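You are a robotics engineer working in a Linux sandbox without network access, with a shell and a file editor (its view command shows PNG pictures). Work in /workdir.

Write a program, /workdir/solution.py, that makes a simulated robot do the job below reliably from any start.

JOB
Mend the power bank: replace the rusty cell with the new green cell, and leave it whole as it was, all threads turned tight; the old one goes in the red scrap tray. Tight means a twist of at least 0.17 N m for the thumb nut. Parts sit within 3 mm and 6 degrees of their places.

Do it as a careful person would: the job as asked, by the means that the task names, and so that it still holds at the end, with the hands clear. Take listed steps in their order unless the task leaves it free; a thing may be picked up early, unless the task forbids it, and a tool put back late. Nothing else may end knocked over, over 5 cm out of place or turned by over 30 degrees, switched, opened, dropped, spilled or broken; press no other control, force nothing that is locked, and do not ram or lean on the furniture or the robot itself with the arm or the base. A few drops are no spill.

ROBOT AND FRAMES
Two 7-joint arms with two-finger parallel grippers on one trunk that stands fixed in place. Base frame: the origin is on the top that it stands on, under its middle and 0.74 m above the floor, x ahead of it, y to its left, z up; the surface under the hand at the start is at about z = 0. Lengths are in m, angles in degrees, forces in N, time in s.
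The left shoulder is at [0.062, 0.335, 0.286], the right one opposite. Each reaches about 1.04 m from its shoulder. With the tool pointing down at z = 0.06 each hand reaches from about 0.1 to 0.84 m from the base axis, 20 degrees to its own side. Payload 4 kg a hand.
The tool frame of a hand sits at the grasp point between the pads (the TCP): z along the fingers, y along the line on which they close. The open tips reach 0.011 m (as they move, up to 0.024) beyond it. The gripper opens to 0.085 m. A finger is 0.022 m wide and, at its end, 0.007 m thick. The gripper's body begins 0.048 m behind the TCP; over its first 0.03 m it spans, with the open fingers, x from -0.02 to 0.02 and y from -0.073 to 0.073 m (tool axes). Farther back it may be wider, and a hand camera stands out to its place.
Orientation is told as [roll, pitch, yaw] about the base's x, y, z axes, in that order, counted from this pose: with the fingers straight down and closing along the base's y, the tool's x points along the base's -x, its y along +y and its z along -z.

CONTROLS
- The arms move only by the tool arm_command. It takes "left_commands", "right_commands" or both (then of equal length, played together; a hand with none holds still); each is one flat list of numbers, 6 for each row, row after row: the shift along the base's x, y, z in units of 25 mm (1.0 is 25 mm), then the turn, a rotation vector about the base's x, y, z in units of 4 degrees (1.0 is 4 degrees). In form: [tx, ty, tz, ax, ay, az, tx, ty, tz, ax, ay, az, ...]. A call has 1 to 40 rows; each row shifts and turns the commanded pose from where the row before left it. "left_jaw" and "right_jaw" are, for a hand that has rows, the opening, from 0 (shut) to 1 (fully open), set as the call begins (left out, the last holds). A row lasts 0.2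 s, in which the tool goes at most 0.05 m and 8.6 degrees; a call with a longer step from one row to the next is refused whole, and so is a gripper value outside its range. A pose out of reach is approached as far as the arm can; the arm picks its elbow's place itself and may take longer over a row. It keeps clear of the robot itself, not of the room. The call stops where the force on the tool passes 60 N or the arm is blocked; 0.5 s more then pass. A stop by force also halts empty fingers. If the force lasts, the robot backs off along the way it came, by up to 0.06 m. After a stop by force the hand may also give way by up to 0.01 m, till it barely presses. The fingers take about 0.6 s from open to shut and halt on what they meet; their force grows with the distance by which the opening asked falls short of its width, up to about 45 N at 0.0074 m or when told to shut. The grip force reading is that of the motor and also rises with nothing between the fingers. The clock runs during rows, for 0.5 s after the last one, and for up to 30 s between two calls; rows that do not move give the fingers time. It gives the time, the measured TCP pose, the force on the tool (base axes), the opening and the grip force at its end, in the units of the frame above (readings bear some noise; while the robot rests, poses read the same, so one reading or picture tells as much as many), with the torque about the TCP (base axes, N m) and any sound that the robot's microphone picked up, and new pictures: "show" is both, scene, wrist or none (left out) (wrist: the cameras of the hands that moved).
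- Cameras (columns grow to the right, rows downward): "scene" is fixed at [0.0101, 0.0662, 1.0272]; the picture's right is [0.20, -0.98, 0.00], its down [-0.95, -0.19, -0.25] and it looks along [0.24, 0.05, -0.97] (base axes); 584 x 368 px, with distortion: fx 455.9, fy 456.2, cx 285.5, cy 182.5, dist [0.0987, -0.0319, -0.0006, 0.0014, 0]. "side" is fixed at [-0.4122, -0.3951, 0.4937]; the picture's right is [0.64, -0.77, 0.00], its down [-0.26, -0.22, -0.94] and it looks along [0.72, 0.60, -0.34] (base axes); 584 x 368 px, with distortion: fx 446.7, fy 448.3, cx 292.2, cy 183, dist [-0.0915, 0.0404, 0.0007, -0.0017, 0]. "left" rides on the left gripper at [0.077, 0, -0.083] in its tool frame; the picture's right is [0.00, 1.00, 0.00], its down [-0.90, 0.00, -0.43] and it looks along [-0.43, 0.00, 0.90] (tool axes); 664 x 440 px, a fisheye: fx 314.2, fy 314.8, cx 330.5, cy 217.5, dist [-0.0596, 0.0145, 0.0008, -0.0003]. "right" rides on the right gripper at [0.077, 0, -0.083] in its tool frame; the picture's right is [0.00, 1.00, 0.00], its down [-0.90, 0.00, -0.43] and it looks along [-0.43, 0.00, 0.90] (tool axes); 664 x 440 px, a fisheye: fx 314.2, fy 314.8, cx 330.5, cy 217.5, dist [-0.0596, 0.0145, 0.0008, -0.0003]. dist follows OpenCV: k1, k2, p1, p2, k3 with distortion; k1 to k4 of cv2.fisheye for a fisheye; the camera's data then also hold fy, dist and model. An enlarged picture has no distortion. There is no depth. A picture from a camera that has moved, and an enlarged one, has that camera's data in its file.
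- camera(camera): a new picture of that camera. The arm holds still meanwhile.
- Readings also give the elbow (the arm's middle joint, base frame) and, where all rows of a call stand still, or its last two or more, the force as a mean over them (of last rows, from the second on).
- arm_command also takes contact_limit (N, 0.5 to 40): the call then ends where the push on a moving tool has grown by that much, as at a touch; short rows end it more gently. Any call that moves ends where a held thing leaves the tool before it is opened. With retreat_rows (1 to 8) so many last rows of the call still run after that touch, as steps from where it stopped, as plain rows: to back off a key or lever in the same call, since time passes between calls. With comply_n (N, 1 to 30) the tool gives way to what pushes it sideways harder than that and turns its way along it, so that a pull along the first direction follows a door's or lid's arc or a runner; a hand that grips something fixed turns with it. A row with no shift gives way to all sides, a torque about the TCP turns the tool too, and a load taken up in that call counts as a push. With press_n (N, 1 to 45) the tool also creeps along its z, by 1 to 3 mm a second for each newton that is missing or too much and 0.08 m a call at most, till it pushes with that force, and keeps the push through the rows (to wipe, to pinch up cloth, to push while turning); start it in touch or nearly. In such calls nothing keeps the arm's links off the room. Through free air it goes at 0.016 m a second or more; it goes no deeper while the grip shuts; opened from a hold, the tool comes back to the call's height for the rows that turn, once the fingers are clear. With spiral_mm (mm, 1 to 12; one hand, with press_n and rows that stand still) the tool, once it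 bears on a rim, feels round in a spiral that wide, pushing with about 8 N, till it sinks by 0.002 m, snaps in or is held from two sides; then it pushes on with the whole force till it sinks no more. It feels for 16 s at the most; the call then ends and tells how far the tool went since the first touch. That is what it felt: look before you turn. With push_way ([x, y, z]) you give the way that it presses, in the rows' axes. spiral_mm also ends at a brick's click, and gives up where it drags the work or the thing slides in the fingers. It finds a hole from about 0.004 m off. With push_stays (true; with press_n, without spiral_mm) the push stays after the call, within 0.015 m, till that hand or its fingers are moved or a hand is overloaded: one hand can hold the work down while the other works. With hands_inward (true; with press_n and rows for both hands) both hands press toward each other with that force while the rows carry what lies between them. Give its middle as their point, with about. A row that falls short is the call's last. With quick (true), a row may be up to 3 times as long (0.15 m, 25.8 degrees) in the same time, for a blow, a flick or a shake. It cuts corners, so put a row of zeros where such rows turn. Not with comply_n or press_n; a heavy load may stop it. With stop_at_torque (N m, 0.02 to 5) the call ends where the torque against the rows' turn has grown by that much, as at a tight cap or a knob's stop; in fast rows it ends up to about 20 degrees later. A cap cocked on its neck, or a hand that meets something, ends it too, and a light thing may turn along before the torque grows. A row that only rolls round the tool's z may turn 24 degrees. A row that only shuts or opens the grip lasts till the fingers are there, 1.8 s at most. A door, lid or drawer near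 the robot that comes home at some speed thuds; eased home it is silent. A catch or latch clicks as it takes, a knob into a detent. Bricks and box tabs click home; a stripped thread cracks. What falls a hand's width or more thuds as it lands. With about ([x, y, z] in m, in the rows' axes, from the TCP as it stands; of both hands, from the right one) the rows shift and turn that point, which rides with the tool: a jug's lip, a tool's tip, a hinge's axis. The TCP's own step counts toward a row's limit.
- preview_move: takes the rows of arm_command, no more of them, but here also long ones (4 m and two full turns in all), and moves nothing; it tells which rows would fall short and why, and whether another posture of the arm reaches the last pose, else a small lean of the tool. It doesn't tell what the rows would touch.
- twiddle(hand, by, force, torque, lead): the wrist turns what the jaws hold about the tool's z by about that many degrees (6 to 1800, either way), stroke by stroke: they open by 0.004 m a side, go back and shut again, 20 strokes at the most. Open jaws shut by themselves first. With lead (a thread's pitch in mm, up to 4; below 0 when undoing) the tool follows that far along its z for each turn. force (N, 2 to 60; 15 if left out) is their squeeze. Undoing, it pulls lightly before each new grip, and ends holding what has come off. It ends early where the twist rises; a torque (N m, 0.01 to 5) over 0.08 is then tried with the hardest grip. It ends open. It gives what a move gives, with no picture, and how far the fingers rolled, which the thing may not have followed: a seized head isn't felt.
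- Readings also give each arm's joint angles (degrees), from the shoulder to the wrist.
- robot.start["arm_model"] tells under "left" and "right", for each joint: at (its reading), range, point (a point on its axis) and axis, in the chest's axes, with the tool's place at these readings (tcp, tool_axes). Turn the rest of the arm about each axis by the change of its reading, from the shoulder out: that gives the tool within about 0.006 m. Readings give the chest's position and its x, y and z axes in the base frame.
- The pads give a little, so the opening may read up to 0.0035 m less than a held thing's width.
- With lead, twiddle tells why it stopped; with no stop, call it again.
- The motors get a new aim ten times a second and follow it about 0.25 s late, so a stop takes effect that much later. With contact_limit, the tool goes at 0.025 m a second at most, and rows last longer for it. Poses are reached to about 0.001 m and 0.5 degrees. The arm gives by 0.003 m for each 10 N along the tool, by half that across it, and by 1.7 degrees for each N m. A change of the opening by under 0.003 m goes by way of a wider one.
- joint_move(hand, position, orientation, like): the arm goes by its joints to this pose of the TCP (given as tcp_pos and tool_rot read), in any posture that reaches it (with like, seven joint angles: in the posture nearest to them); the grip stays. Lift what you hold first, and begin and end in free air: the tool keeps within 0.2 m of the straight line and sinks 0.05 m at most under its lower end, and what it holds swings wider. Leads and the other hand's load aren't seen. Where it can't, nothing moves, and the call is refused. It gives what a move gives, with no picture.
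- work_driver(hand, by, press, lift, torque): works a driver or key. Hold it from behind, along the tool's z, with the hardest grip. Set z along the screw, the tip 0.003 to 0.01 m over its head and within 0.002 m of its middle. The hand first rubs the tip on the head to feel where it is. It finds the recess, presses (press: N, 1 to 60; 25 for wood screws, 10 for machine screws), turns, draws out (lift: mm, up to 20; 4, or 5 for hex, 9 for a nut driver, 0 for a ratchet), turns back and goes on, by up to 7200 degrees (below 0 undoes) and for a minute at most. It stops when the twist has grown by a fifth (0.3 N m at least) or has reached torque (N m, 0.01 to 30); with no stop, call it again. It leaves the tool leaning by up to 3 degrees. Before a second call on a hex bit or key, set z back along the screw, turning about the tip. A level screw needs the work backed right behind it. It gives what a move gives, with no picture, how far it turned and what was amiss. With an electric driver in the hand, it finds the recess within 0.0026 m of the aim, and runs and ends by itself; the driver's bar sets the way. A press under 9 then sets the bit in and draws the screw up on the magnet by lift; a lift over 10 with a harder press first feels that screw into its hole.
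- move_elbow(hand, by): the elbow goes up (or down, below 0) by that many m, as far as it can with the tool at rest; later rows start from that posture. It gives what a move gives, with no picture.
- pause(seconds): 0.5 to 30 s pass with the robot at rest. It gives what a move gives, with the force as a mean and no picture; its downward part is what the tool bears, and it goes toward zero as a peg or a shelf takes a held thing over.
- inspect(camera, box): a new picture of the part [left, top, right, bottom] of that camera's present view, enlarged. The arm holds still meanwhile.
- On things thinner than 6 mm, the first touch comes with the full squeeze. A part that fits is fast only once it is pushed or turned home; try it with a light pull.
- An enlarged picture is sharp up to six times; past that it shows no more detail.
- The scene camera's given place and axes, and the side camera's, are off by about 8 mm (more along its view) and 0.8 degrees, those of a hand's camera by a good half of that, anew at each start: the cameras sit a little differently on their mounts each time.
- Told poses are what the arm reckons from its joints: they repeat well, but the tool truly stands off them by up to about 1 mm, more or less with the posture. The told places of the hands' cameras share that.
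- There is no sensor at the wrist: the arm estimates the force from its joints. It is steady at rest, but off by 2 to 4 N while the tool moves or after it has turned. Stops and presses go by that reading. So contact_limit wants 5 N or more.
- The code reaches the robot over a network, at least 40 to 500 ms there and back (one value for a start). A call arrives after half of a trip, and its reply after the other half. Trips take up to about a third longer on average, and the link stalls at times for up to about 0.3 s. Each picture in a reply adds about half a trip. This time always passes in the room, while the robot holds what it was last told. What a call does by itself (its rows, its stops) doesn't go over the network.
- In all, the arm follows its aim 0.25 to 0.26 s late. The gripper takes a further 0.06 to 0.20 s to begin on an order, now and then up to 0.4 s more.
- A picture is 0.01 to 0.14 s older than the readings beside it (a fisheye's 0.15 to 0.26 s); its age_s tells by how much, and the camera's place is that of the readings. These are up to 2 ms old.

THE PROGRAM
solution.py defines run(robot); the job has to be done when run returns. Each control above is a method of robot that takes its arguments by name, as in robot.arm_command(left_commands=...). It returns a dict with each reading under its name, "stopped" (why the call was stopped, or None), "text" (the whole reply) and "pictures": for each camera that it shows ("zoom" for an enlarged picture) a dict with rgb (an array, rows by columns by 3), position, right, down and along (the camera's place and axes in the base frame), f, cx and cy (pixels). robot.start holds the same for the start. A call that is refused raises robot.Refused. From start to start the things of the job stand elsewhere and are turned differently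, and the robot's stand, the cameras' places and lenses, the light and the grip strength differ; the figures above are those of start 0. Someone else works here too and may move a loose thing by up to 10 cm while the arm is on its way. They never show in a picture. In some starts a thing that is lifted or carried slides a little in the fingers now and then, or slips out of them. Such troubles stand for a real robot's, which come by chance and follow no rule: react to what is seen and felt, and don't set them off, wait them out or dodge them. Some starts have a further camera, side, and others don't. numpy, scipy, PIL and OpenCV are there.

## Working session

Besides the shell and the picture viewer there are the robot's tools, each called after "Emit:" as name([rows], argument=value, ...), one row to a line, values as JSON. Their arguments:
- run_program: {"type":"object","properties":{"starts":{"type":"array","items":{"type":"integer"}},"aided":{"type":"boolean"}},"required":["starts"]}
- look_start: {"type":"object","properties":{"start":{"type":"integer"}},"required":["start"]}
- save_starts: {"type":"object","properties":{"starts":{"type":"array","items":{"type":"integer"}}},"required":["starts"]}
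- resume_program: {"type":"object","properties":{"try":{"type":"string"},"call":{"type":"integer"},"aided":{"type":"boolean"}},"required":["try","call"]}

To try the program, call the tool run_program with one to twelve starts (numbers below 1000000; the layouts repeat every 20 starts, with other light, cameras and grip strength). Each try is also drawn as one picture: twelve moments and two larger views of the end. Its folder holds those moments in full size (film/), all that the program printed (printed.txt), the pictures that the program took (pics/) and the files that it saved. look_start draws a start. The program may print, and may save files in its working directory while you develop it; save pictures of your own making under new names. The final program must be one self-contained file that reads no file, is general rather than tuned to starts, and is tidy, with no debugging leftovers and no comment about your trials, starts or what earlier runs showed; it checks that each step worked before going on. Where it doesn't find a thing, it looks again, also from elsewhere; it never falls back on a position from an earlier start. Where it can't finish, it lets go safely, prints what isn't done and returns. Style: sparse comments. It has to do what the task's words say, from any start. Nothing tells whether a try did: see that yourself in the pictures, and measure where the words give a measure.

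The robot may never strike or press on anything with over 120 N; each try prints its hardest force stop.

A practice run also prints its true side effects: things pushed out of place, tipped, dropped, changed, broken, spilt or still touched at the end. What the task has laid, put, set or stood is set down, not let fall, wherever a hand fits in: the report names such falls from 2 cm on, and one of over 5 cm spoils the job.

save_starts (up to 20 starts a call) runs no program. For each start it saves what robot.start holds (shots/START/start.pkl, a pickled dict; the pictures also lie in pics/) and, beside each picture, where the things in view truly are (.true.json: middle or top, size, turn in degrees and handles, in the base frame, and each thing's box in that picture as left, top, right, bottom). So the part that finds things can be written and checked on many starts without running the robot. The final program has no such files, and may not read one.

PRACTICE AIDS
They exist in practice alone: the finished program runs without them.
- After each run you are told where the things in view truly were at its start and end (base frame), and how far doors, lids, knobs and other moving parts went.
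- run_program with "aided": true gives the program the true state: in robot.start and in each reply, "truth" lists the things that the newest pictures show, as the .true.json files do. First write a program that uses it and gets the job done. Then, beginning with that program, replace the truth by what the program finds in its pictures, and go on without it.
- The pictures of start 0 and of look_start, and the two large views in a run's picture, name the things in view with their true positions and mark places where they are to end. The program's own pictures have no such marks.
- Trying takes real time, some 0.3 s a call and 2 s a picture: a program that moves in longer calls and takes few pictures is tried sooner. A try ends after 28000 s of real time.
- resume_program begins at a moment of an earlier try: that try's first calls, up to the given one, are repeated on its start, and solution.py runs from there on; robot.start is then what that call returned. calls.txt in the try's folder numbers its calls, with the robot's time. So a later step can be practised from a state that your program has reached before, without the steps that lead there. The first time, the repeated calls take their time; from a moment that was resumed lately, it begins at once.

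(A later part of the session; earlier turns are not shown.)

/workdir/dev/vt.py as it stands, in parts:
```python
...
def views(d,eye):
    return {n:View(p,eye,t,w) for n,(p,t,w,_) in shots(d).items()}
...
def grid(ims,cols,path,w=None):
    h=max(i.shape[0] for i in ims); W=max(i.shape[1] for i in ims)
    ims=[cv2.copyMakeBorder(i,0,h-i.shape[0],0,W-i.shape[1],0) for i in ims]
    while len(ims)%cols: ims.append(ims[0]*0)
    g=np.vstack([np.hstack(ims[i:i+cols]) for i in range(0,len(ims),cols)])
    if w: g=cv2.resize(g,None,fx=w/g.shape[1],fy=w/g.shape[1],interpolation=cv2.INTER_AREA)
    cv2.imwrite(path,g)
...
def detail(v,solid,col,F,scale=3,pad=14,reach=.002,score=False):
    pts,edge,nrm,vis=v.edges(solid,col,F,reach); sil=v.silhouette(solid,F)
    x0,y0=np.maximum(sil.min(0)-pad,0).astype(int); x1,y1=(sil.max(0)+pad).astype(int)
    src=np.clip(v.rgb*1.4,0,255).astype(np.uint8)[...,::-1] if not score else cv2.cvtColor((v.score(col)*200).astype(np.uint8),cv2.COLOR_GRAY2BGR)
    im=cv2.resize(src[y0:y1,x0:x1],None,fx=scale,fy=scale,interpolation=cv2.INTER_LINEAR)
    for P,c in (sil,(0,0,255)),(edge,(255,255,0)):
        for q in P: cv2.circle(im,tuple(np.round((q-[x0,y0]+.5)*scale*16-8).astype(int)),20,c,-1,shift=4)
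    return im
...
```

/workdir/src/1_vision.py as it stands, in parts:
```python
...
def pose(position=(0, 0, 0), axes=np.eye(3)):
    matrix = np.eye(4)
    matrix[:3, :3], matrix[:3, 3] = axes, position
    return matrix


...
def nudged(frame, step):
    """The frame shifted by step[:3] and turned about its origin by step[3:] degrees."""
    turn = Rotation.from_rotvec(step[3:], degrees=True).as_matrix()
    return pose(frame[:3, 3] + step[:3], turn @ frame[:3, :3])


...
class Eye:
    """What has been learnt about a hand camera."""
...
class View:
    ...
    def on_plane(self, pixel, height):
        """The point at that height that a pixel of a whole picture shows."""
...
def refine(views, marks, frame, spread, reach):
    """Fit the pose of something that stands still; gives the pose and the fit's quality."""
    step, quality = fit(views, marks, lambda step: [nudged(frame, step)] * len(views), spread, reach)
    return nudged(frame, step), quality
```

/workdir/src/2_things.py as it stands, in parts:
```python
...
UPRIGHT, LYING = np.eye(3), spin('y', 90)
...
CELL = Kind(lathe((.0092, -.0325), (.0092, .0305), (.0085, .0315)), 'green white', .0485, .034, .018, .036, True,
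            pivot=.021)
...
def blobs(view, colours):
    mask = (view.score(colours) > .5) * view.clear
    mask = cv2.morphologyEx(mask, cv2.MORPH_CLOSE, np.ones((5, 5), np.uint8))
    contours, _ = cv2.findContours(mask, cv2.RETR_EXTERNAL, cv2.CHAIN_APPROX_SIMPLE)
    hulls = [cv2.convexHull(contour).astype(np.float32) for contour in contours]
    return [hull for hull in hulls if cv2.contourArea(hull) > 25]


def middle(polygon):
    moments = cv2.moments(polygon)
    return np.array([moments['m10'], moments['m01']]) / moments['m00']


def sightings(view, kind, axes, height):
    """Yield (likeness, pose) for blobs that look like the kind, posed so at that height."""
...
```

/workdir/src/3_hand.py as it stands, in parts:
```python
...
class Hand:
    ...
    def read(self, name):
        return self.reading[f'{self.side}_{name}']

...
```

```bash
cd /workdir && cat dev/harness.py dev/log.py dev/vt.py dev/sub.py dev/mont.py; ls runs | tail -30; ls dev dev/exp; nproc; free -g
```

```text
# ================= dev harness =================
import pickle as _pk, traceback as _tb, time as _time, sys as _sys
np.set_printoptions(suppress=True,linewidth=200)
_REC=None
class Rec:
    def __init__(s, r):
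        s.r=r; s.start=r.start; s.Refused=r.Refused; s.n=0; s.t=r.start.get('time',0); s.truth=[]
        s.f=open('log.pkl','wb'); s.dump('start',{},r.start)
    def dump(s,name,k,out):
        o={a:b for a,b in out.items() if a!='pictures'}
        o['pictures']={c:{a:(b if a!='rgb' else None) for a,b in p.items()} for c,p in (out.get('pictures') or {}).items()}
        _pk.dump((s.n,name,k,o),s.f); s.f.flush()
        if out.get('truth'): s.truth=out['truth']
        s.t=out.get('time',s.t); st=out.get('stopped') or ''
        if 'spiral_mm' in k: say('spiral:',st,out['text'].split('time:')[0][:400])
        elif (st and 'as much as was asked' not in st) or out.get('heard'): say(f'{name}:',st[:110],out.get('heard') or '')
    def __getattr__(s,name):
        f=getattr(s.r,name)
        def g(**k):
            out=f(**k); s.n+=1; s.dump(name,k,out); return out
        return g
def say(*a): print(f'[{_REC.n} {_REC.t:.0f}s]' if _REC else '',*a)
_NAMES={'hood':'yellow hood','contact board':'board','first thumb nut':'nut','second thumb nut':'nut','new cell':'green cell','rusty cell':'rusty','tray':'red scrap'}
def _mm(v): return np.round(np.asarray(v)*1e3,1)
def _vs(thing,frame):
    c=[t for t in _REC.truth if _NAMES[thing.name] in t['name'] and 'centre' in t]
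    if not c: return ''
    t=min(c,key=lambda t:norm(np.array(t['centre'])-frame[:3,3]))
    return f"err {_mm(frame[:3,3]-t['centre'])} yaw {0 if thing.kind.round else wrap(bearing(frame[:,0])-t['yaw'],180):.1f} Ttilt {t['tilt']}"
_lastq=[None]
def _wrapfn(name,post):
    f=globals()[name]
    def g(*a,**k):
        r=f(*a,**k); post(r,*a,**k); return r
    globals()[name]=g
def _wrap(cls,name,post=None,pre=None):
    if not hasattr(cls,name): return
    f=getattr(cls,name)
    def g(self,*a,**k):
        x=pre(self,*a,**k) if pre else None
        r=f(self,*a,**k)
        if post: post(self,x,r,*a,**k)
        return r
    setattr(cls,name,g)
def _q(r,*a,**k): _lastq[0]=np.round(r[1],2)
_wrapfn('fit',_q)
def _rf(r,views,marks,frame,*a):
    solid=marks[0][0]
    if solid is STUD: say('   stud',_mm(r[0][:3,3]),'moved',_mm(r[0][:3,3]-frame[:3,3]),np.round(r[1],2))
    if solid is RING: _rings.append(f'{_mm((inv(frame)@r[0])[:3,3])}q{r[1].min():.1f}')
_rings=[]
_wrapfn('refine',_rf)
def _rc(s,x,r,*a): say('   cells',*_rings,'bank',_mm(s.bank[:2,3]),round(bearing(s.bank[:,0]),2)); _rings.clear()
_wrap(Job,'read_cells',_rc)
_wrap(Scout,'confirm',lambda s,x,r,t,*a,**k: say('   locate',t.name,r,_mm(t.pose[:3,3]),f'{bearing(t.pose[:,0]):.1f} tilt {tilt(t.pose):.1f}',_lastq[0],_vs(t,t.pose)))
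_wrap(Scout,'search',lambda s,x,r,t,*a,**k: say('   search',t.name,_mm(t.pose[:3,3]),f'{bearing(t.pose[:,0]):.0f} tilt {tilt(t.pose):.0f}',_vs(t,t.pose)))
_wrap(Scout,'calibrate',lambda s,x,r,*a: say('   calib',s.hand.side,np.round(difference(s.hand.eye.mount,pose())*[1e3,1e3,1e3,1,1,1],2),_lastq[0],_vs(s.hood,s.hood.pose)))
_wrap(Carrier,'check_hold',lambda s,x,r,*a,**k: say('   hold',s.load.name,_mm(s.hold[:3,3]),'d',np.round(difference(s.hold,x)*[1e3,1e3,1e3,1,1,1],1),_lastq[0],f'w {s.hand.opening}',_vs(s.load,s.hand.tool@s.hold)),lambda s,*a,**k:s.hold.copy())
_wrap(Carrier,'choose_grip',lambda s,x,r,t,*a,**k: say('   grip',t.name,s.hand.side,f'turn {turn_of(t.pose@r):.0f} lean {180-tilt(t.pose@r):.0f}'))
_wrap(Carrier,'let_go',None,lambda s,g,*a,**k: say('   let go',s.load.name,_mm(g[:3,3]),f'{bearing(g[:,0]):.0f} gap',_mm(s.gap(g))))
_wrap(Hand,'align',lambda s,x,r,g,*a,**k: say('     align',_REC.n-x,np.round(difference(s.tool,g)*[1e3,1e3,1e3,1,1,1],1)),lambda s,*a,**k:_REC.n)
_wrap(Hand,'touch',lambda s,x,r,g,*a,**k: say('     touch',bool(r),_mm(s.tool[:3,3]-g[:3,3]),'z',_mm(s.tool[2,3]),'F',s.read('contact_force')))
_wrap(Job,'rust_by_slot',lambda s,x,r,*a: say('   rust',np.round(list(r.values()),2)))
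_wrap(View,'contrast',lambda s,x,r,*a: say('   contrast',round(r,2)))
_wrap(Scout,'tell_ends',lambda s,x,r,t: say('   axis',np.round(t.pose[:3,2],2)))
def _save(job,idx):
    st=dict(things=[{k:v for k,v in t.__dict__.items() if k!='kind'} for t in job.things],height=job.room.height,bank=job.bank,slot=job.slot,
        hand=job.hands.index(job.hand) if job.hand else None,hands=[dict(eye=h.eye.__dict__,parked=h.parked) for h in job.hands],idx=idx,time=_REC.t,n=_REC.n,
        start={k:v for k,v in _REC.start.items() if k in('arm_model','chest position')})
    _pk.dump(st,open(f'state_{idx}.pkl','wb'))
def _load(job,st):
    for t,d in zip(job.things,st['things']): t.__dict__.update(d)
    job.room.height=st['height']; job.bank=st['bank']; job.slot=st['slot']; job.hand=job.hands[st['hand']]
    for h,d in zip(job.hands,st['hands']): h.eye.__dict__.update(d['eye']); h.parked=d['parked']
_steps=Job.steps
def _steps2(self):
    def w(i,name,f):
        first=[True]
        def g():
            say('==',i,name)
            if first[0]: _save(self,i); first[0]=False
            return f()
        return name,g
    all_=[w(i,*s) for i,s in enumerate(_steps(self))]
    if _STATE: _load(self,_STATE)
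    all_=all_[_STATE['idx'] if _STATE else 0:_UNTIL]
    return _EXPERIMENT(self,all_) if _EXPERIMENT else all_
Job.steps=_steps2
_wrap(Carrier,'recover',None,lambda s,*a: say('!! TROUBLE; recover'))
_run=run
def run(robot):
    global _REC
    out=_sys.stdout; _sys.stdout=open('out.txt','w',1); _REC=Rec(robot); t0=_time.time()
    if _STATE: _REC.start={**_STATE['start'],**robot.start}; _REC.n=_STATE['n']
    try: _run(_REC)
    except Exception: print(_tb.format_exc()); print('CRASH',_tb.format_exc().splitlines()[-1],file=out)
    say('end; real',round(_time.time()-t0)); _sys.stdout=out
    for l in open('out.txt'):
        if l.startswith(('Trying','Not done')): print(l[:130].strip())
_STATE=None; _UNTIL=None; _EXPERIMENT=None
import pickle,sys,numpy as np
def load(d):
    out=[]
    with open(d+'/log.pkl','rb') as f:
        while True:
            try: out.append(pickle.load(f))
            except EOFError: return out
if __name__=='__main__':
    L=load(sys.argv[1]); a=int(sys.argv[2]) if len(sys.argv)>2 else 0; b=int(sys.argv[3]) if len(sys.argv)>3 else 10**6
    h='right'
    for n,name,k,o in L:
        if 'left_commands' in k or k.get('hand')=='left': h='left'
        if 'right_commands' in k or k.get('hand')=='right': h='right'
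        if not a<=n<=b: continue
        c=k.get(h+'_commands'); s=''
        if c: c=np.reshape(c,(-1,6)); s=f'{len(c)}r {np.round(c.sum(0)*[25,25,25,4,4,4],1).tolist()}'
        x={p:(round(q,3) if isinstance(q,float) else q) for p,q in k.items() if not p.endswith('commands')}
        if h+'_tcp_pos' in o and name not in('camera','inspect'): print(n,o['time'],name[:7],s,x or '','>',o[h+'_tcp_pos'],o[h+'_tool_rot'],'F',o[h+'_contact_force'],'w',o[h+'_grip_width'],np.round(o[h+'_joint angles']).astype(int).tolist(),(o['stopped'] or '')[:70])
        else: print(n,name)
import sys,pickle,json,numpy as np,cv2,time,glob
sys.path.insert(0,'/workdir/dev')
from log import load
for _f in sorted(glob.glob('/workdir/src/[123]_*.py')): exec(open(_f).read())
MOUNT=pose([.077,0,-.083],np.column_stack([[0,1,0],[-.9008,0,-.4343],[-.4343,0,.9008]]))
def mk(path,eye,w):
    c=pickle.load(open(path,'rb'))
    told=pose(c['position'],np.column_stack([c[k] for k in('right','down','along')]))
    return View(c,eye,told@inv(MOUNT),w)
def shots(d):
    "n -> (picture, tool, opening, truth)"
    out={}; last=None; files=iter(sorted((f for f in glob.glob(d+'/pics/*.png') if '/000_' not in f),key=lambda f:int(f.split('/')[-1].split('_')[0])))
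    for n,name,k,o in load(d):
        if 'right_tcp_pos' in o: last=o
        if name in('camera','inspect'):
            h=k['camera']; (c,p),=o['pictures'].items()
            f=[next(files)]
            if h not in('left','right'): continue
            p=dict(p); p['rgb']=cv2.imread(f[0])[...,::-1]
            tool=pose(last[h+'_tcp_pos'],Rotation.from_euler('xyz',last[h+'_tool_rot'],degrees=True).as_matrix()@np.diag([-1,1,-1.]))
            out[n]=(p,tool,last[h+'_grip_width'],o.get('truth'))
    return out
def views(d,eye):
    return {n:View(p,eye,t,w) for n,(p,t,w,_) in shots(d).items()}
def show(v,polys=(),scale=1,mask=True):
    im=np.clip(v.rgb*1.3,0,255).astype(np.uint8)[...,::-1].copy()
    im=cv2.resize(im,None,fx=scale,fy=scale)
    cs,_=cv2.findContours(cv2.resize(v.clear,None,fx=scale,fy=scale,interpolation=0),cv2.RETR_LIST,cv2.CHAIN_APPROX_NONE)
    if mask: cv2.drawContours(im,cs,-1,(255,0,255),1)
    for p in polys:
        for q in p: cv2.circle(im,tuple(np.round((np.array(q)+.5)*scale*16-8).astype(int)),16,(0,0,255),-1,shift=4)
    return im
def grid(ims,cols,path,w=None):
    h=max(i.shape[0] for i in ims); W=max(i.shape[1] for i in ims)
    ims=[cv2.copyMakeBorder(i,0,h-i.shape[0],0,W-i.shape[1],0) for i in ims]
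    while len(ims)%cols: ims.append(ims[0]*0)
    g=np.vstack([np.hstack(ims[i:i+cols]) for i in range(0,len(ims),cols)])
    if w: g=cv2.resize(g,None,fx=w/g.shape[1],fy=w/g.shape[1],interpolation=cv2.INTER_AREA)
    cv2.imwrite(path,g)
np.set_printoptions(suppress=True,linewidth=200)
def calib(vs,eye,H,reach):
    m0=eye.mount
    def frames(s):
        m=nudged(m0,s[:6]); h=nudged(H,s[6:])
        return [v.camera@inv(v.told@m)@h for v in vs]
    s,q=fit(vs,HOOD.solid,'yellow',frames,[.007,.007,.008,.6,.6,.6,.015,.015,0,0,0,6],reach)
    eye.mount=nudged(m0,s[:6]); return nudged(H,s[6:]),q
def detail(v,solid,col,F,scale=3,pad=14,reach=.002,score=False):
    pts,edge,nrm,vis=v.edges(solid,col,F,reach); sil=v.silhouette(solid,F)
    x0,y0=np.maximum(sil.min(0)-pad,0).astype(int); x1,y1=(sil.max(0)+pad).astype(int)
    src=np.clip(v.rgb*1.4,0,255).astype(np.uint8)[...,::-1] if not score else cv2.cvtColor((v.score(col)*200).astype(np.uint8),cv2.COLOR_GRAY2BGR)
    im=cv2.resize(src[y0:y1,x0:x1],None,fx=scale,fy=scale,interpolation=cv2.INTER_LINEAR)
    for P,c in (sil,(0,0,255)),(edge,(255,255,0)):
        for q in P: cv2.circle(im,tuple(np.round((q-[x0,y0]+.5)*scale*16-8).astype(int)),20,c,-1,shift=4)
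    return im
PAL=dict(table=(60,90,60),yellow=(0,220,255),blue=(255,80,0),red=(0,0,255),green=(0,255,0),white=(255,255,255),black=(200,0,200))
def classes(v):
    im=np.zeros(v.rgb.shape,np.uint8)
    for k,c in PAL.items(): im[(v.score(k)>.5)&(v.clear>0)]=c
    return im
def hmap(room,s=4):
    im=cv2.applyColorMap((room.height/.34*255).astype(np.uint8),cv2.COLORMAP_JET); im[room.height==0]=(60,60,60)
    return cv2.resize(im[::-1,::-1],None,fx=s,fy=s,interpolation=0)
def sub(p,pairs):
    s=open(p).read()
    for a,b in pairs:
        assert s.count(a)==1,(p,a,s.count(a))
        s=s.replace(a,b)
    open(p,'w').write(s)
def between(p,a,b,new):
    s=open(p).read()
    assert s.count(a)==1,(p,a,s.count(a))
    i=s.index(a); j=s.index(b,i+1) if b else len(s)
    open(p,'w').write(s[:i]+new+s[j:])
import sys,cv2,numpy as np
out=sys.argv[1]; cols=int(sys.argv[2]); W=int(sys.argv[3]); fs=sys.argv[4:]
ims=[]
for f in fs:
    i=cv2.imread(f)
    if i is None: continue
    s=W/i.shape[1]; i=cv2.resize(i,(W,int(i.shape[0]*s)),interpolation=cv2.INTER_CUBIC if s>1 else cv2.INTER_AREA)
    cv2.putText(i,'/'.join(f.split('/')[-2:])[-40:],(4,14),0,.45,(255,255,255),1); ims.append(i)
rows=[]
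for k in range(0,len(ims),cols):
    r=ims[k:k+cols]; H=max(i.shape[0] for i in r)
    r=[np.pad(i,((0,H-i.shape[0]),(0,0),(0,0))) for i in r]+[np.zeros((H,W,3),np.uint8)]*(cols-len(r))
    rows.append(np.hstack(r))
cv2.imwrite(out,np.vstack(rows))
012_start17
012_start21
012_start3
012_start9
013_start3
014_start0
014_start12
014_start14
014_start15
014_start17
014_start3
015_start3
016_start1
016_start3
017_start1
018_start3
019_start3
020_start1
021_start0
021_start10
021_start12
021_start14
021_start15
021_start17
021_start18
021_start2
021_start3
021_start4
021_start5
021_start9
dev:
base.py
build.py
exp
harness.py
log.py
mont.py
old_4_job.py
sub.py
vt.py

dev/exp:
hold.py
top.py
2
               total        used        free      shared  buff/cache   available
Mem:               3           0           3           0           0           3
Swap:              0           0           0
```

```bash
cd /workdir && cat runs/021_start4/out.txt | head -40; ls runs/021_start4 runs/021_start4/pics | head -60; python3 dev/log.py runs/021_start4 0 50 | cut -c1-200
```

```text
[0 0s] == 0 find the parts
[29 48s]    calib right [ 4.13  5.96 -2.86  0.06 -0.21  0.37] [0.9  0.87 0.88 0.89 0.89 0.87 0.88 0.89] err [ 0.4 -0.7  0.2] yaw 0.1 Ttilt 0
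[29 48s]    search tray [ 319.8 -341.9   12.4] 90 tilt 0 err [ 1.8 -1.9  0.4] yaw -0.1 Ttilt 0
Trying to find the parts: the new cell is not to be seen
[36 61s] !! TROUBLE; recover
[37 62s] == 0 find the parts
[43 72s]    search tray [ 319.4 -342.    12.3] 90 tilt 0 
Trying to find the parts: the new cell is not to be seen
[49 82s] !! TROUBLE; recover
[50 83s] == 0 find the parts
[56 93s]    search tray [ 319.6 -342.    12.3] 90 tilt 0 
Trying to find the parts: the new cell is not to be seen
[62 104s] !! TROUBLE; recover
[63 105s] == 0 find the parts
[69 115s]    search tray [ 319.8 -341.8   12.3] 90 tilt 0 
Trying to find the parts: the new cell is not to be seen
[75 125s] !! TROUBLE; recover
[76 126s] == 0 find the parts
[82 136s]    search tray [ 319.8 -342.    12.3] 90 tilt 0 
Trying to find the parts: the new cell is not to be seen
Not done: find the parts, take off the first nut, take off the second nut, lift off the hood, lift off the contact board, find the rusty cell, put the rusty cell in the tray, put in the new cell, put back the contact board, put back the hood, tighten the first nut, tighten the second nut
[88 146s] !! TROUBLE; recover
[89 147s] end; real 321
runs/021_start4:
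calls.txt
film
film.png
log.pkl
out.txt
pics
printed.txt
solution.py
state_0.pkl

runs/021_start4/pics:
000_left.json
000_left.png
000_right.json
000_right.png
000_scene.json
000_scene.png
000_side.json
000_side.png
009_right.json
009_right.png
011_right.json
011_right.png
014_right.json
014_right.png
017_right.json
017_right.png
020_right.json
020_right.png
022_right.json
022_right.png
025_right.json
025_right.png
027_right.json
027_right.png
029_right.json
029_right.png
034_right.json
034_right.png
037_right.json
037_right.png
041_right.json
041_right.png
043_right.json
043_right.png
046_right.json
046_right.png
050_right.json
050_right.png
052_right.json
052_right.png
055_right.json
055_right.png
057_right.json
057_right.png
060_right.json
060_right.png
062_right.json
062_right.png
0 0.0 start   > [0.4113, -0.425, 0.3051] [0.0, -0.1, -0.1] F [0.0, 0.0, 0.0] w 0.0851 [44, 18, 79, 99, -18, 78, -142] 
1 1.2 arm_com 3r [0.0, 0.0, 28.7, 0.0, 0.0, 0.0]  > [0.4582, -0.0403, 0.39] [-0.1, 0.0, 0.0] F [0.6, 0.5, -0.5] w 0.0851 [22, 45, -68, 42, 45, 110, 116] 
2 5.8 arm_com 20r [-243.9, 231.0, 50.0, 0.0, 0.1, 136.6]  > [0.2132, 0.1903, 0.4402] [-0.2, 0.1, 136.8] F [0.4, 1.2, 0.2] w 0.0851 [-30, -22, -39, 93, -14, 104, 32] 
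3 10.4 arm_com 20r [-187.9, 351.6, -0.2, -0.2, -0.0, 143.2]  > [0.0256, 0.5421, 0.4402] [0.5, -0.3, -80.2] F [-0.5, 2.0, 0.5] w 0.0851 [-82, -14, 12, 93, 2, 100, -5] 
4 12.0 arm_com 5r [0.0, 0.0, 84.9, 0.0, 0.0, 0.0]  > [0.4112, -0.4251, 0.3905] [0.0, -0.1, -0.1] F [-1.4, -0.1, -0.1] w 0.0851 [46, 15, 81, 86, -15, 92, -146] 
5 17.8 arm_com 25r [-81.2, 245.1, -0.5, -0.1, 0.0, 180.1]  > [0.33, -0.1805, 0.3904] [-0.2, -0.1, -179.8] F [0.5, -0.4, -2.4] w 0.0851 [70, -2, 40, 93, 1, 89, -30] 
6 camera
7 20.7 arm_com 10r [30.0, 180.5, -0.4, -0.2, -0.1, -0.2]  > [0.3604, 0.001, 0.3895] [0.1, -0.1, -179.9] F [-0.7, -0.7, -1.8] w 0.0851 [74, 21, 42, 70, -14, 94, -35] 
8 camera
9 23.4 arm_com 9r [-90.4, 159.0, 0.5, 0.1, -0.1, -0.1]  > [0.2696, 0.1601, 0.3907] [0.1, -0.1, -179.9] F [-0.3, -0.6, -3.4] w 0.0851 [83, 34, 39, 48, -21, 103, -54] 
10 camera
11 24.7 arm_com 2r [0.0, 0.0, 0.0, 0.0, 0.0, 0.0] {'right_jaw': 1.0} > [0.2698, 0.16, 0.3907] [0.1, -0.1, -179.9] F [-0.5, -0.7, -3.6] w 0.0851 [83, 34, 39, 48, -21, 103, -54] 
12 27.5 arm_com 10r [-77.5, -229.1, -122.2, 0.0, -0.1, -60.2]  > [0.1926, -0.0692, 0.2683] [-0.2, 0.3, 119.4] F [-0.4, -1.1, -1.9] w 0.0851 [119, -1, 56, 115, 1, 66, -124] 
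13 camera
14 29.6 arm_com 5r [-14.2, -6.7, -99.8, 0.1, 0.3, 11.1]  > [0.178, -0.0761, 0.1689] [0.0, -0.2, 130.5] F [0.8, -1.1, -2.7] w 0.0851 [113, 11, 56, 129, -13, 46, -98] 
15 camera
16 32.7 arm_com 10r [-24.9, -19.8, 19.6, -0.1, -0.2, 61.6]  > [0.1529, -0.0954, 0.1882] [0.2, 0.2, -167.9] F [0.6, -1.4, -1.7] w 0.0851 [110, 2, 44, 130, -1, 49, -54] 
17 camera
18 35.6 arm_com 9r [38.1, -12.6, 20.3, 0.0, 0.3, 48.5]  > [0.1913, -0.1091, 0.2085] [0.0, 0.1, -119.4] F [-1.3, -1.3, -2.1] w 0.0851 [103, -1, 44, 127, 0, 53, 2] 
19 camera
20 37.4 arm_com 4r [12.2, 0.3, 60.0, -0.1, 0.0, 10.5]  > [0.2028, -0.1084, 0.2688] [0.1, -0.1, -109.1] F [-1.1, -0.5, -2.7] w 0.0851 [110, -7, 48, 118, 6, 66, 7] 
21 camera
22 40.2 arm_com 8r [53.7, 3.6, -80.3, 0.1, 0.1, 40.4]  > [0.2575, -0.1047, 0.1879] [-0.3, -0.2, -68.5] F [1.3, -0.6, -1.0] w 0.0851 [90, 10, 48, 123, -10, 51, 75] 
23 camera
24 42.0 arm_com 3r [0.0, 0.0, 7.1, 0.0, 0.0, 0.0]  > [0.2572, -0.1046, 0.1951] [-0.3, -0.1, -68.5] F [0.5, -0.3, -0.7] w 0.0851 [90, 9, 48, 122, -9, 52, 74] 
25 44.4 arm_com 9r [44.7, 10.8, -0.1, 0.3, -0.1, 51.4]  > [0.302, -0.094, 0.1947] [0.1, -0.1, -17.1] F [-1.6, -0.4, -1.4] w 0.0851 [76, 14, 38, 117, -10, 53, 131] 
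26 45.6 arm_com 3r [-0.1, 0.2, -26.2, -0.1, 0.1, 0.0]  > [0.3018, -0.0935, 0.169] [0.1, -0.1, -17.1] F [-1.1, -1.4, -0.8] w 0.0851 [74, 16, 36, 119, -13, 48, 133] 
27 camera
28 47.8 arm_com 5r [1.7, 0.6, 99.5, -0.1, 0.1, 4.5]  > [0.303, -0.0935, 0.2685] [-0.1, -0.1, -12.7] F [-1.1, -0.5, -0.4] w 0.0851 [78, 7, 38, 108, -5, 67, 129] 
29 camera
30 50.2 arm_com 5r [0.0, 0.0, 100.0, 0.0, 0.0, 0.0]  > [0.303, -0.0928, 0.3683] [0.0, -0.1, -12.7] F [-0.4, -1.2, 0.5] w 0.0851 [77, 3, 36, 92, -2, 85, 126] 
31 55.5 arm_com 23r [27.0, -87.2, 21.7, 0.1, -0.0, -167.3]  > [0.3303, -0.1803, 0.3895] [-0.3, 0.2, -180.0] F [-1.0, 0.2, -1.4] w 0.0851 [74, -3, 44, 93, 2, 88, -31] 
32 camera
33 58.5 arm_com 10r [29.7, 180.3, 0.5, -0.3, 0.2, -0.0]  > [0.36, 0.0001, 0.3899] [0.1, 0.1, -180.0] F [0.3, -1.4, -2.3] w 0.0851 [75, 21, 42, 70, -14, 94, -35] 
34 camera
35 61.2 arm_com 9r [-90.0, 159.9, 0.1, 0.1, 0.1, 0.0]  > [0.2699, 0.1601, 0.3896] [0.1, 0.1, -180.0] F [-0.2, 0.3, -2.5] w 0.0851 [83, 34, 39, 48, -21, 103, -54] 
36 camera
37 62.4 arm_com 2r [0.0, 0.0, 0.0, 0.0, 0.0, 0.0] {'right_jaw': 1.0} > [0.27, 0.1599, 0.3898] [0.1, 0.1, -180.0] F [0.1, 0.2, -2.5] w 0.0851 [83, 34, 39, 48, -21, 103, -54] 
38 66.5 arm_com 17r [60.0, -339.9, 0.2, 0.1, 0.1, 0.0]  > [0.3303, -0.1801, 0.3903] [0.0, -0.3, 180.0] F [-1.1, -0.3, -2.3] w 0.0851 [72, -2, 43, 93, 1, 89, -30] 
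39 camera
40 69.4 arm_com 10r [29.7, 180.1, -0.3, -0.0, -0.3, 0.0]  > [0.3595, 0.0004, 0.3903] [0.1, 0.1, -180.0] F [-0.2, -0.5, -1.6] w 0.0851 [76, 21, 45, 70, -14, 94, -34] 
41 camera
42 72.1 arm_com 9r [-89.5, 159.6, -0.3, 0.1, 0.1, 0.0]  > [0.2707, 0.1597, 0.3902] [0.1, 0.2, -180.0] F [-0.1, -0.2, -1.2] w 0.0851 [84, 34, 41, 48, -22, 103, -53] 
43 camera
44 76.5 arm_com 17r [59.3, -339.7, -0.2, 0.1, 0.2, 0.0]  > [0.3295, -0.1797, 0.3897] [-0.2, 0.0, -179.9] F [-0.1, -0.8, -1.8] w 0.0851 [75, -3, 45, 93, 2, 89, -30] 
45 camera
46 79.5 arm_com 10r [30.5, 179.7, 0.3, -0.2, -0.0, -0.1]  > [0.3603, -0.0005, 0.39] [-0.2, 0.0, -179.9] F [0.0, -0.5, -1.5] w 0.0851 [76, 21, 45, 70, -15, 94, -34] 
47 camera
48 82.2 arm_com 9r [-90.3, 160.5, 0.0, -0.2, -0.0, -0.1]  > [0.2696, 0.1604, 0.39] [0.1, -0.2, -180.0] F [-0.7, -0.3, -3.3] w 0.0851 [84, 35, 41, 48, -23, 104, -54] 
49 camera
50 83.4 arm_com 2r [0.0, 0.0, 0.0, 0.0, 0.0, 0.0] {'right_jaw': 1.0} > [0.2697, 0.1603, 0.3901] [0.1, -0.2, -180.0] F [-1.3, -0.4, -3.4] w 0.0851 [84, 35, 41, 48, -23, 104, -54] 
```

```bash
cd /workdir && grep -n -B12 -A6 "met something" runs/021_start5/out.txt | head -70 | cut -c1-220
```

```text
98-[313 601s]    hold hood [-0.6  0.4 22.3] d [-0.2  0.4  0.1  0.1  0.1  0.3] [0.97] w 0.0441 err [ 0.2 -0.5 -0. ] yaw 0.0 Ttilt 0
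99-[315 606s]      touch False [ 0.3 -0.1 -0.2] z 114.4 F [2.2, -0.8, 1.1]
100-[316 607s]      align 1 [ 0.3 -0.1 -0.1 -0.   0.1  0.1]
101-[317 609s]      touch False [-1.   0.3  0.6] z 104.1 F [-1.3, 0.2, -2.2]
102-[318 609s]    hold hood [-0.8  0.2 22.3] d [-0.2 -0.2 -0.1 -0.   0.  -0.2] [1.] w 0.0441 err [ 0.3 -0.2 -0.2] yaw -0.4 Ttilt 1
103-[319 610s]      touch True [0.6 0.8 5.2] z 97.7 F [1.2, 1.2, 2.0]
104-[319 610s]    let go hood [228.   59.8  75.2] 90 gap 0.2
105-[326 618s] == 10 tighten the first nut
106-[326 618s]    grip first thumb nut right turn 120 lean 45
107-[332 628s]    locate first thumb nut True [367.2   3.7   6.6] -59.7 tilt 180.0 [0.59 1.  ] err [ 0.2 -0.3 -0.4] yaw 0.0 Ttilt 180
108-[337 636s]      align 5 [-0.2  1.9  2.1  0.6  0.7 -0.2]
109-[338 637s]      touch True [-6.8 15.4 15.2] z 41.9 F [-2.7, 0.8, 1.0]
110:Trying to tighten the first nut: the fingers met something over the first thumb nut
111-[338 637s] !! TROUBLE; recover
112-[340 641s] == 10 tighten the first nut
113-[340 641s]    grip first thumb nut right turn 120 lean 45
114-[346 649s]    locate first thumb nut True [367.3   4.    6.8] -59.7 tilt 180.0 [0.61 0.98] err [ 0.3 -0.  -0.2] yaw 0.0 Ttilt 180
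115-[351 657s]      align 5 [-0.4  1.8  1.3  0.6  0.8 -0.5]
116-[352 658s]      touch True [-6.9 15.3 15. ] z 41.9 F [0.8, -0.2, -2.5]
117:Trying to tighten the first nut: the fingers met something over the first thumb nut
118-[352 658s] !! TROUBLE; recover
119-[354 662s] == 10 tighten the first nut
120-[354 662s]    grip first thumb nut right turn 120 lean 45
121-[360 670s]    locate first thumb nut True [366.6   4.5   7.2] -59.7 tilt 180.0 [0.52 1.  ] err [-0.4  0.5  0.2] yaw 0.0 Ttilt 180
122-[365 677s]      align 5 [-0.5  1.6  1.7  0.6  0.4 -0.4]
123-[366 679s]      touch True [-7.1 15.2 14.2] z 41.4 F [0.4, 2.1, -1.9]
124:Trying to tighten the first nut: the fingers met something over the first thumb nut
125-[366 679s] !! TROUBLE; recover
126-[368 682s] == 10 tighten the first nut
127-[368 682s]    grip first thumb nut right turn 120 lean 45
128-[374 691s]    locate first thumb nut True [366.7   5.1   7.1] -59.7 tilt 180.0 [0.57 1.  ] err [-0.3  1.1  0.1] yaw 0.0 Ttilt 180
129-[378 697s]      align 4 [ 0.2  1.1  1.9  0.4  0.4 -0.3]
130-[379 698s]      touch True [-7.2 15.  14.9] z 42.1 F [-1.5, -1.3, 0.4]
131:Trying to tighten the first nut: the fingers met something over the first thumb nut
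132-[379 698s] !! TROUBLE; recover
133-[381 702s] == 10 tighten the first nut
134-[381 702s]    grip first thumb nut right turn 120 lean 45
135-[387 711s]    locate first thumb nut True [366.5   4.8   7.2] -59.7 tilt 180.0 [0.74 1.  ] err [-0.5  0.8  0.2] yaw 0.0 Ttilt 180
136-[391 717s]      align 4 [ 0.5  1.3  1.9  0.7  0.5 -0.2]
137-[392 718s]      touch True [-7.3 15.5 15.3] z 42.6 F [2.9, 0.1, -0.3]
138:Trying to tighten the first nut: the fingers met something over the first thumb nut
139-Not done: tighten the first nut, tighten the second nut
140-[392 718s] !! TROUBLE; recover
141-[395 724s] end; real 1153
```

```bash
cd /workdir && python3 dev/log.py runs/021_start5 326 340 | cut -c1-260; python3 dev/mont.py /tmp/a.png 2 664 runs/021_start4/pics/011_right.png runs/021_start4/pics/009_right.png runs/021_start4/pics/000_scene.png runs/021_start4/pics/000_side.png; ls runs/021_start5/film
```

```text
326 camera
327 622.2 arm_com 2r [0.0, 0.0, 0.0, 0.0, 0.0, 0.0] {'right_jaw': 0.471} > [0.2278, 0.0607, 0.1577] [0.1, -0.1, -89.1] F [1.1, 1.0, 2.0] w 0.0399 [46, 29, -29, 103, 17, 53, 8] 
328 625.3 arm_com 12r [124.4, -30.6, -36.7, -42.8, -11.9, 29.3]  > [0.3522, 0.03, 0.1221] [0.2, -44.9, -59.8] F [4.0, 0.0, -1.5] w 0.0399 [62, 54, -18, 76, 43, 91, 28] 
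329 camera
330 627.1 arm_com 4r [-19.7, 33.7, -17.1, -0.2, 0.1, -0.0]  > [0.3322, 0.0637, 0.104] [0.0, -45.1, -59.7] F [2.9, -1.0, -1.4] w 0.0399 [66, 59, -18, 69, 42, 94, 27] 
331 628.3 arm_com 3r [0.3, 0.0, -21.9, 0.1, 0.1, 0.0]  > [0.3325, 0.0641, 0.0821] [0.0, -45.1, -59.7] F [3.6, -0.4, -0.4] w 0.0399 [66, 61, -17, 70, 42, 92, 26] 
332 camera
333 630.3 arm_com 6r [19.7, -34.8, -39.6, 0.1, 0.1, 0.0]  > [0.3518, 0.0316, 0.0448] [-0.3, -44.0, -59.6] F [3.0, 4.1, 5.4] w 0.0399 [62, 61, -17, 77, 44, 84, 24] 
334 631.5 arm_com 3r [0.4, -2.3, -2.3, -0.8, -0.7, 0.1]  > [0.3517, 0.0311, 0.0444] [-0.4, -43.8, -59.8] F [1.7, 4.7, 8.1] w 0.0399 [62, 61, -17, 77, 44, 84, 24] 
335 632.9 arm_com 4r [0.4, -1.3, -1.3, -0.6, -0.6, 0.3]  > [0.3519, 0.0313, 0.0446] [0.0, -43.9, -60.0] F [0.6, 7.2, 9.8] w 0.0399 [62, 61, -17, 77, 44, 84, 23] 
336 634.2 arm_com 4r [0.2, -1.4, -1.4, -0.7, -0.4, 0.2]  > [0.352, 0.0311, 0.045] [0.0, -44.1, -60.0] F [1.7, 7.0, 12.2] w 0.0399 [63, 61, -17, 77, 44, 84, 24] 
337 635.6 arm_com 4r [0.1, -1.3, -1.7, -0.5, -0.3, 0.2]  > [0.352, 0.0312, 0.0446] [-0.4, -44.1, -59.6] F [2.4, 8.6, 15.7] w 0.0399 [63, 62, -17, 77, 44, 84, 24] 
338 637.1 arm_com 10r [8.2, -15.6, -17.9, -0.6, -0.7, 0.2] {'contact_limit': 9} > [0.3534, 0.031, 0.0419] [-0.9, -42.6, -59.6] F [-2.7, 0.8, 1.0] w 0.0399 [62, 61, -17, 77, 44, 83, 24] stopped in row 4 (right hand): the force on the tool changed by as muc
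339 638.4 arm_com 2r [0.0, 0.0, 0.0, 0.0, 0.0, 0.0] {'right_jaw': 0.658} > [0.3527, 0.0317, 0.0422] [-1.2, -43.1, -59.3] F [-2.2, 1.1, 1.5] w 0.0561 [62, 62, -17, 76, 44, 84, 24] 
340 641.0 arm_com 10r [0.0, 0.0, 109.8, 0.0, 0.0, 0.0]  > [0.3524, 0.0315, 0.1514] [-0.9, -43.1, -59.3] F [0.1, 0.8, 0.0] w 0.0561 [61, 51, -18, 75, 41, 93, 31] 
00_0s.png
01_23s.png
02_48s.png
03_82s.png
04_107s.png
05_136s.png
06_219s.png
07_273s.png
08_348s.png
09_481s.png
10_594s.png
11_724s.png
```

View /tmp/a.png

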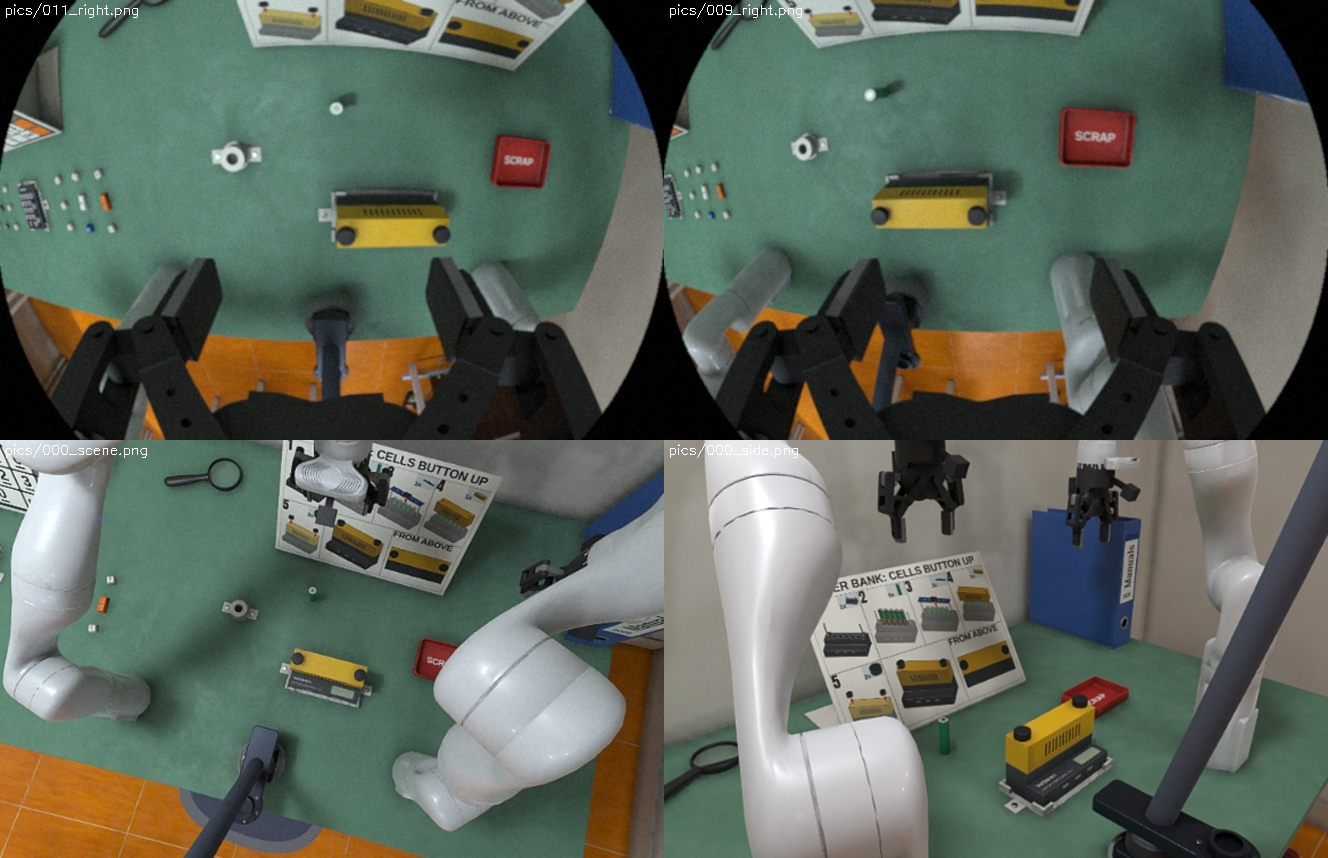

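```bash
cd /workdir && cat > /tmp/t.py <<'E'
exec(open('dev/vt.py').read())
st=None
eye=Eye(); V=views('runs/021_start4',eye)
eye.mount=nudged(pose(),np.array([4.13e-3,5.96e-3,-2.86e-3,.06,-.21,.37]))
ims=[]
for n in 6,8,10:
    v=V[n]
    for hull in blobs(v,'green'):
        print(n,cv2.contourArea(hull),v.on_plane(middle(hull),.0325))
    for l,f in sightings(v,CELL,UPRIGHT,.0325):
        f2,q=refine([V[6],V[8],V[10]],CELL.marks,f,(.01,.01,.0007,0,0,0),.01); print('  s',l,f[:3,3],f2[:3,3],q)
    F=pose((.393,-.01,.0325))
    ims+= [detail(v,CELL.solid,CELL.colours,F,8),detail(v,CELL.solid,'green',F,8,score=True),detail(v,CELL.solid,'green white',F,8,score=True)]
grid(ims,3,'/tmp/a.png',1000)
E
python3 /tmp/t.py; ls runs/021_start5/pics | tail -12; python3 dev/mont.py /tmp/b.png 2 664 $(ls runs/021_start5/pics/*.png | tail -2) runs/021_start5/film/11_724s.png
```

```text
6 83.5 [ 0.39381151 -0.01846269  0.0325    ]
10 124.0 [ 0.39199764 -0.00426369  0.0325    ]
403_right.json
403_right.png
406_right.json
406_right.png
417_right.json
417_right.png
420_right.json
420_right.png
431_right.json
431_right.png
434_right.json
434_right.png
```

View /tmp/a.png

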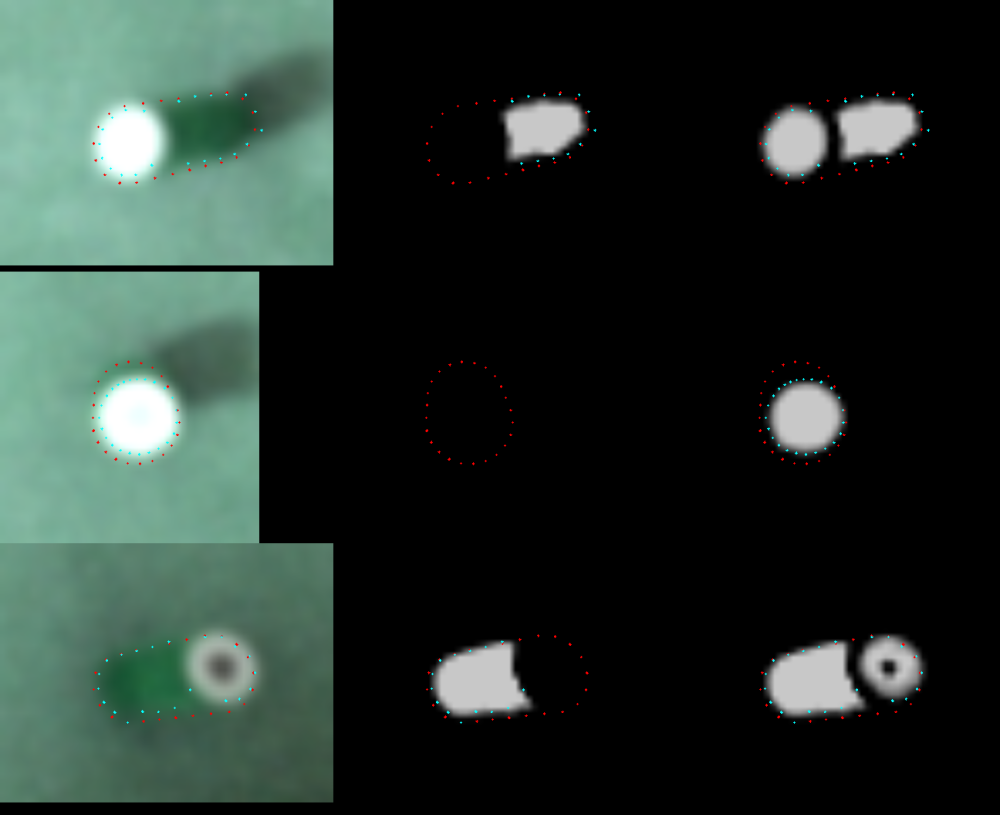

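View /tmp/b.png

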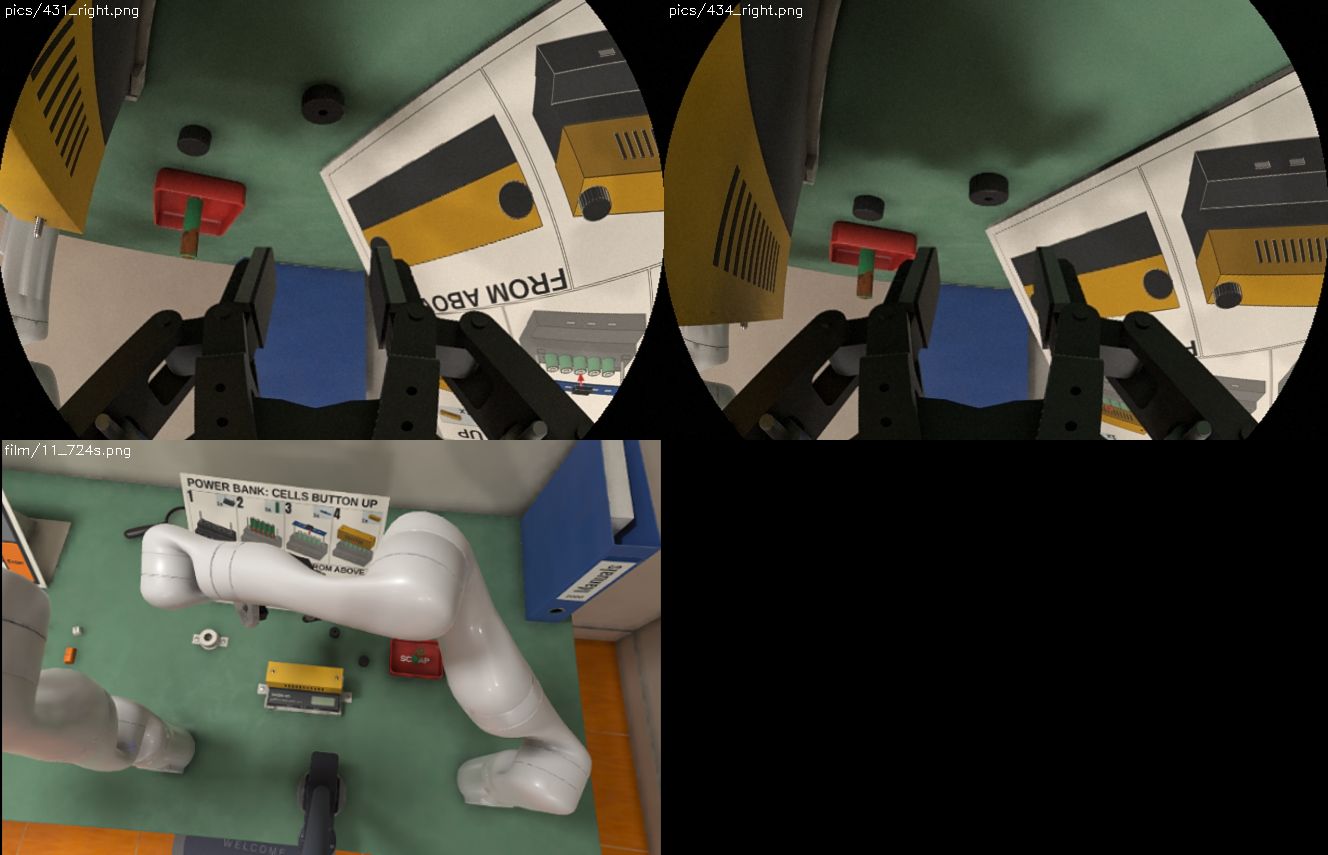

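```bash
cd /workdir && grep -n -B8 -m1 "fell short" runs/021_start9/out.txt | cut -c1-200;  grep -n -B8 -m1 "fell short" runs/021_start14/out.txt | cut -c1-200; grep -n -B4 -m1 "fell short" runs/021_start0/out.txt | cut -c1-200; grep -n "grip " runs/021_start9/out.txt runs/021_start14/out.txt | cut -c1-120 | head -20
```

```text
3-[32 60s]    search tray [ 221.5 -256.7   12.1] 5 tilt 0 err [-1.5 -1.7  0.1] yaw -0.2 Ttilt 0
4-[39 76s]    search new cell [300.5  10.9  32.4] 0 tilt 0 err [ 0.5 -0.1 -0.6] yaw 0.0 Ttilt 0
5-[39 76s] == 1 take off the first nut
6-[44 84s]    locate first thumb nut True [228.1 -21.3 105.5] 89.9 tilt 0.0 [0.96 1.  ] err [0.1 0.7 0.5] yaw 0.0 Ttilt 0
7-[48 91s]      align 4 [ 0.6  0.1 -0.1  0.1 -0.2 -0.3]
8-[49 94s]      touch False [-0.2  0.3 -0.8] z 124.2 F [-1.1, -1.8, 0.1]
9-[89 212s] twiddle: it has come off its thread and is still held 
10-[91 216s]      touch False [ 0.  -0.3 -0.2] z 149.9 F [1.1, -0.4, -1.1]
11:Trying to take off the first nut: the right arm fell short
49-[236 546s]      touch False [0.1 0.4 0.7] z 83.2 F [0.8, 0.3, 0.4]
50-[238 553s]      touch False [ 0.2 -0.3 -1. ] z 190.4 F [-0.4, 0.7, -1.8]
51-[242 558s]    hold rusty cell [-0.5 -0.1 34.1] d [-0.5 -0.1 -0.8  0.  -0.6  0. ] [0.71] w 0.0184 err [-0.2 -0.1  0.6] yaw 0.0 Ttilt 0
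52-[242 558s]    locate tray True [ 267.9 -341.    11.7] 89.9 tilt 0.0 [0.86] err [-0.1 -1.  -0.3] yaw -0.1 Ttilt 0
53-[244 564s]      touch True [-0.3  0.1  9. ] z 71.2 F [-0.9, 0.2, 0.6]
54-[244 564s]    let go rusty cell [ 254.4 -309.1   36.2] -90 gap 1.0
55-[250 572s]    locate rusty cell True [ 254.2 -309.7   36.1] -90.4 tilt 0.0 [0.93 0.9 ] err [ 0.2 -0.7 -0.9] yaw 0.0 Ttilt 0
56-[250 572s] == 7 put in the new cell
57:Trying to put in the new cell: the left arm fell short
55-[226 493s] == 7 put in the new cell
56-[226 493s]    grip new cell right turn -30 lean 0
57-[231 499s]    cells [ 0.3 -0.   0.8]q1.0 [0.  0.2 0.9]q1.0 [ 0. -0.  0.]q0.0 [0.1 0.1 1.2]q1.0 [-0. -0.  1.]q1.0 bank [228.   60.8] 90.06
58-[231 499s]    grip new cell right turn -30 lean 0
59:Trying to put in the new cell: the right arm fell short
runs/021_start14/out.txt:25:[178 444s]    grip hood left turn 270 lean 0
runs/021_start14/out.txt:34:[197 481s]    grip contact board left turn 270 lean 0
runs/021_start14/out.txt:46:[223 526s]    grip rusty cell left turn -90 lean 0
```

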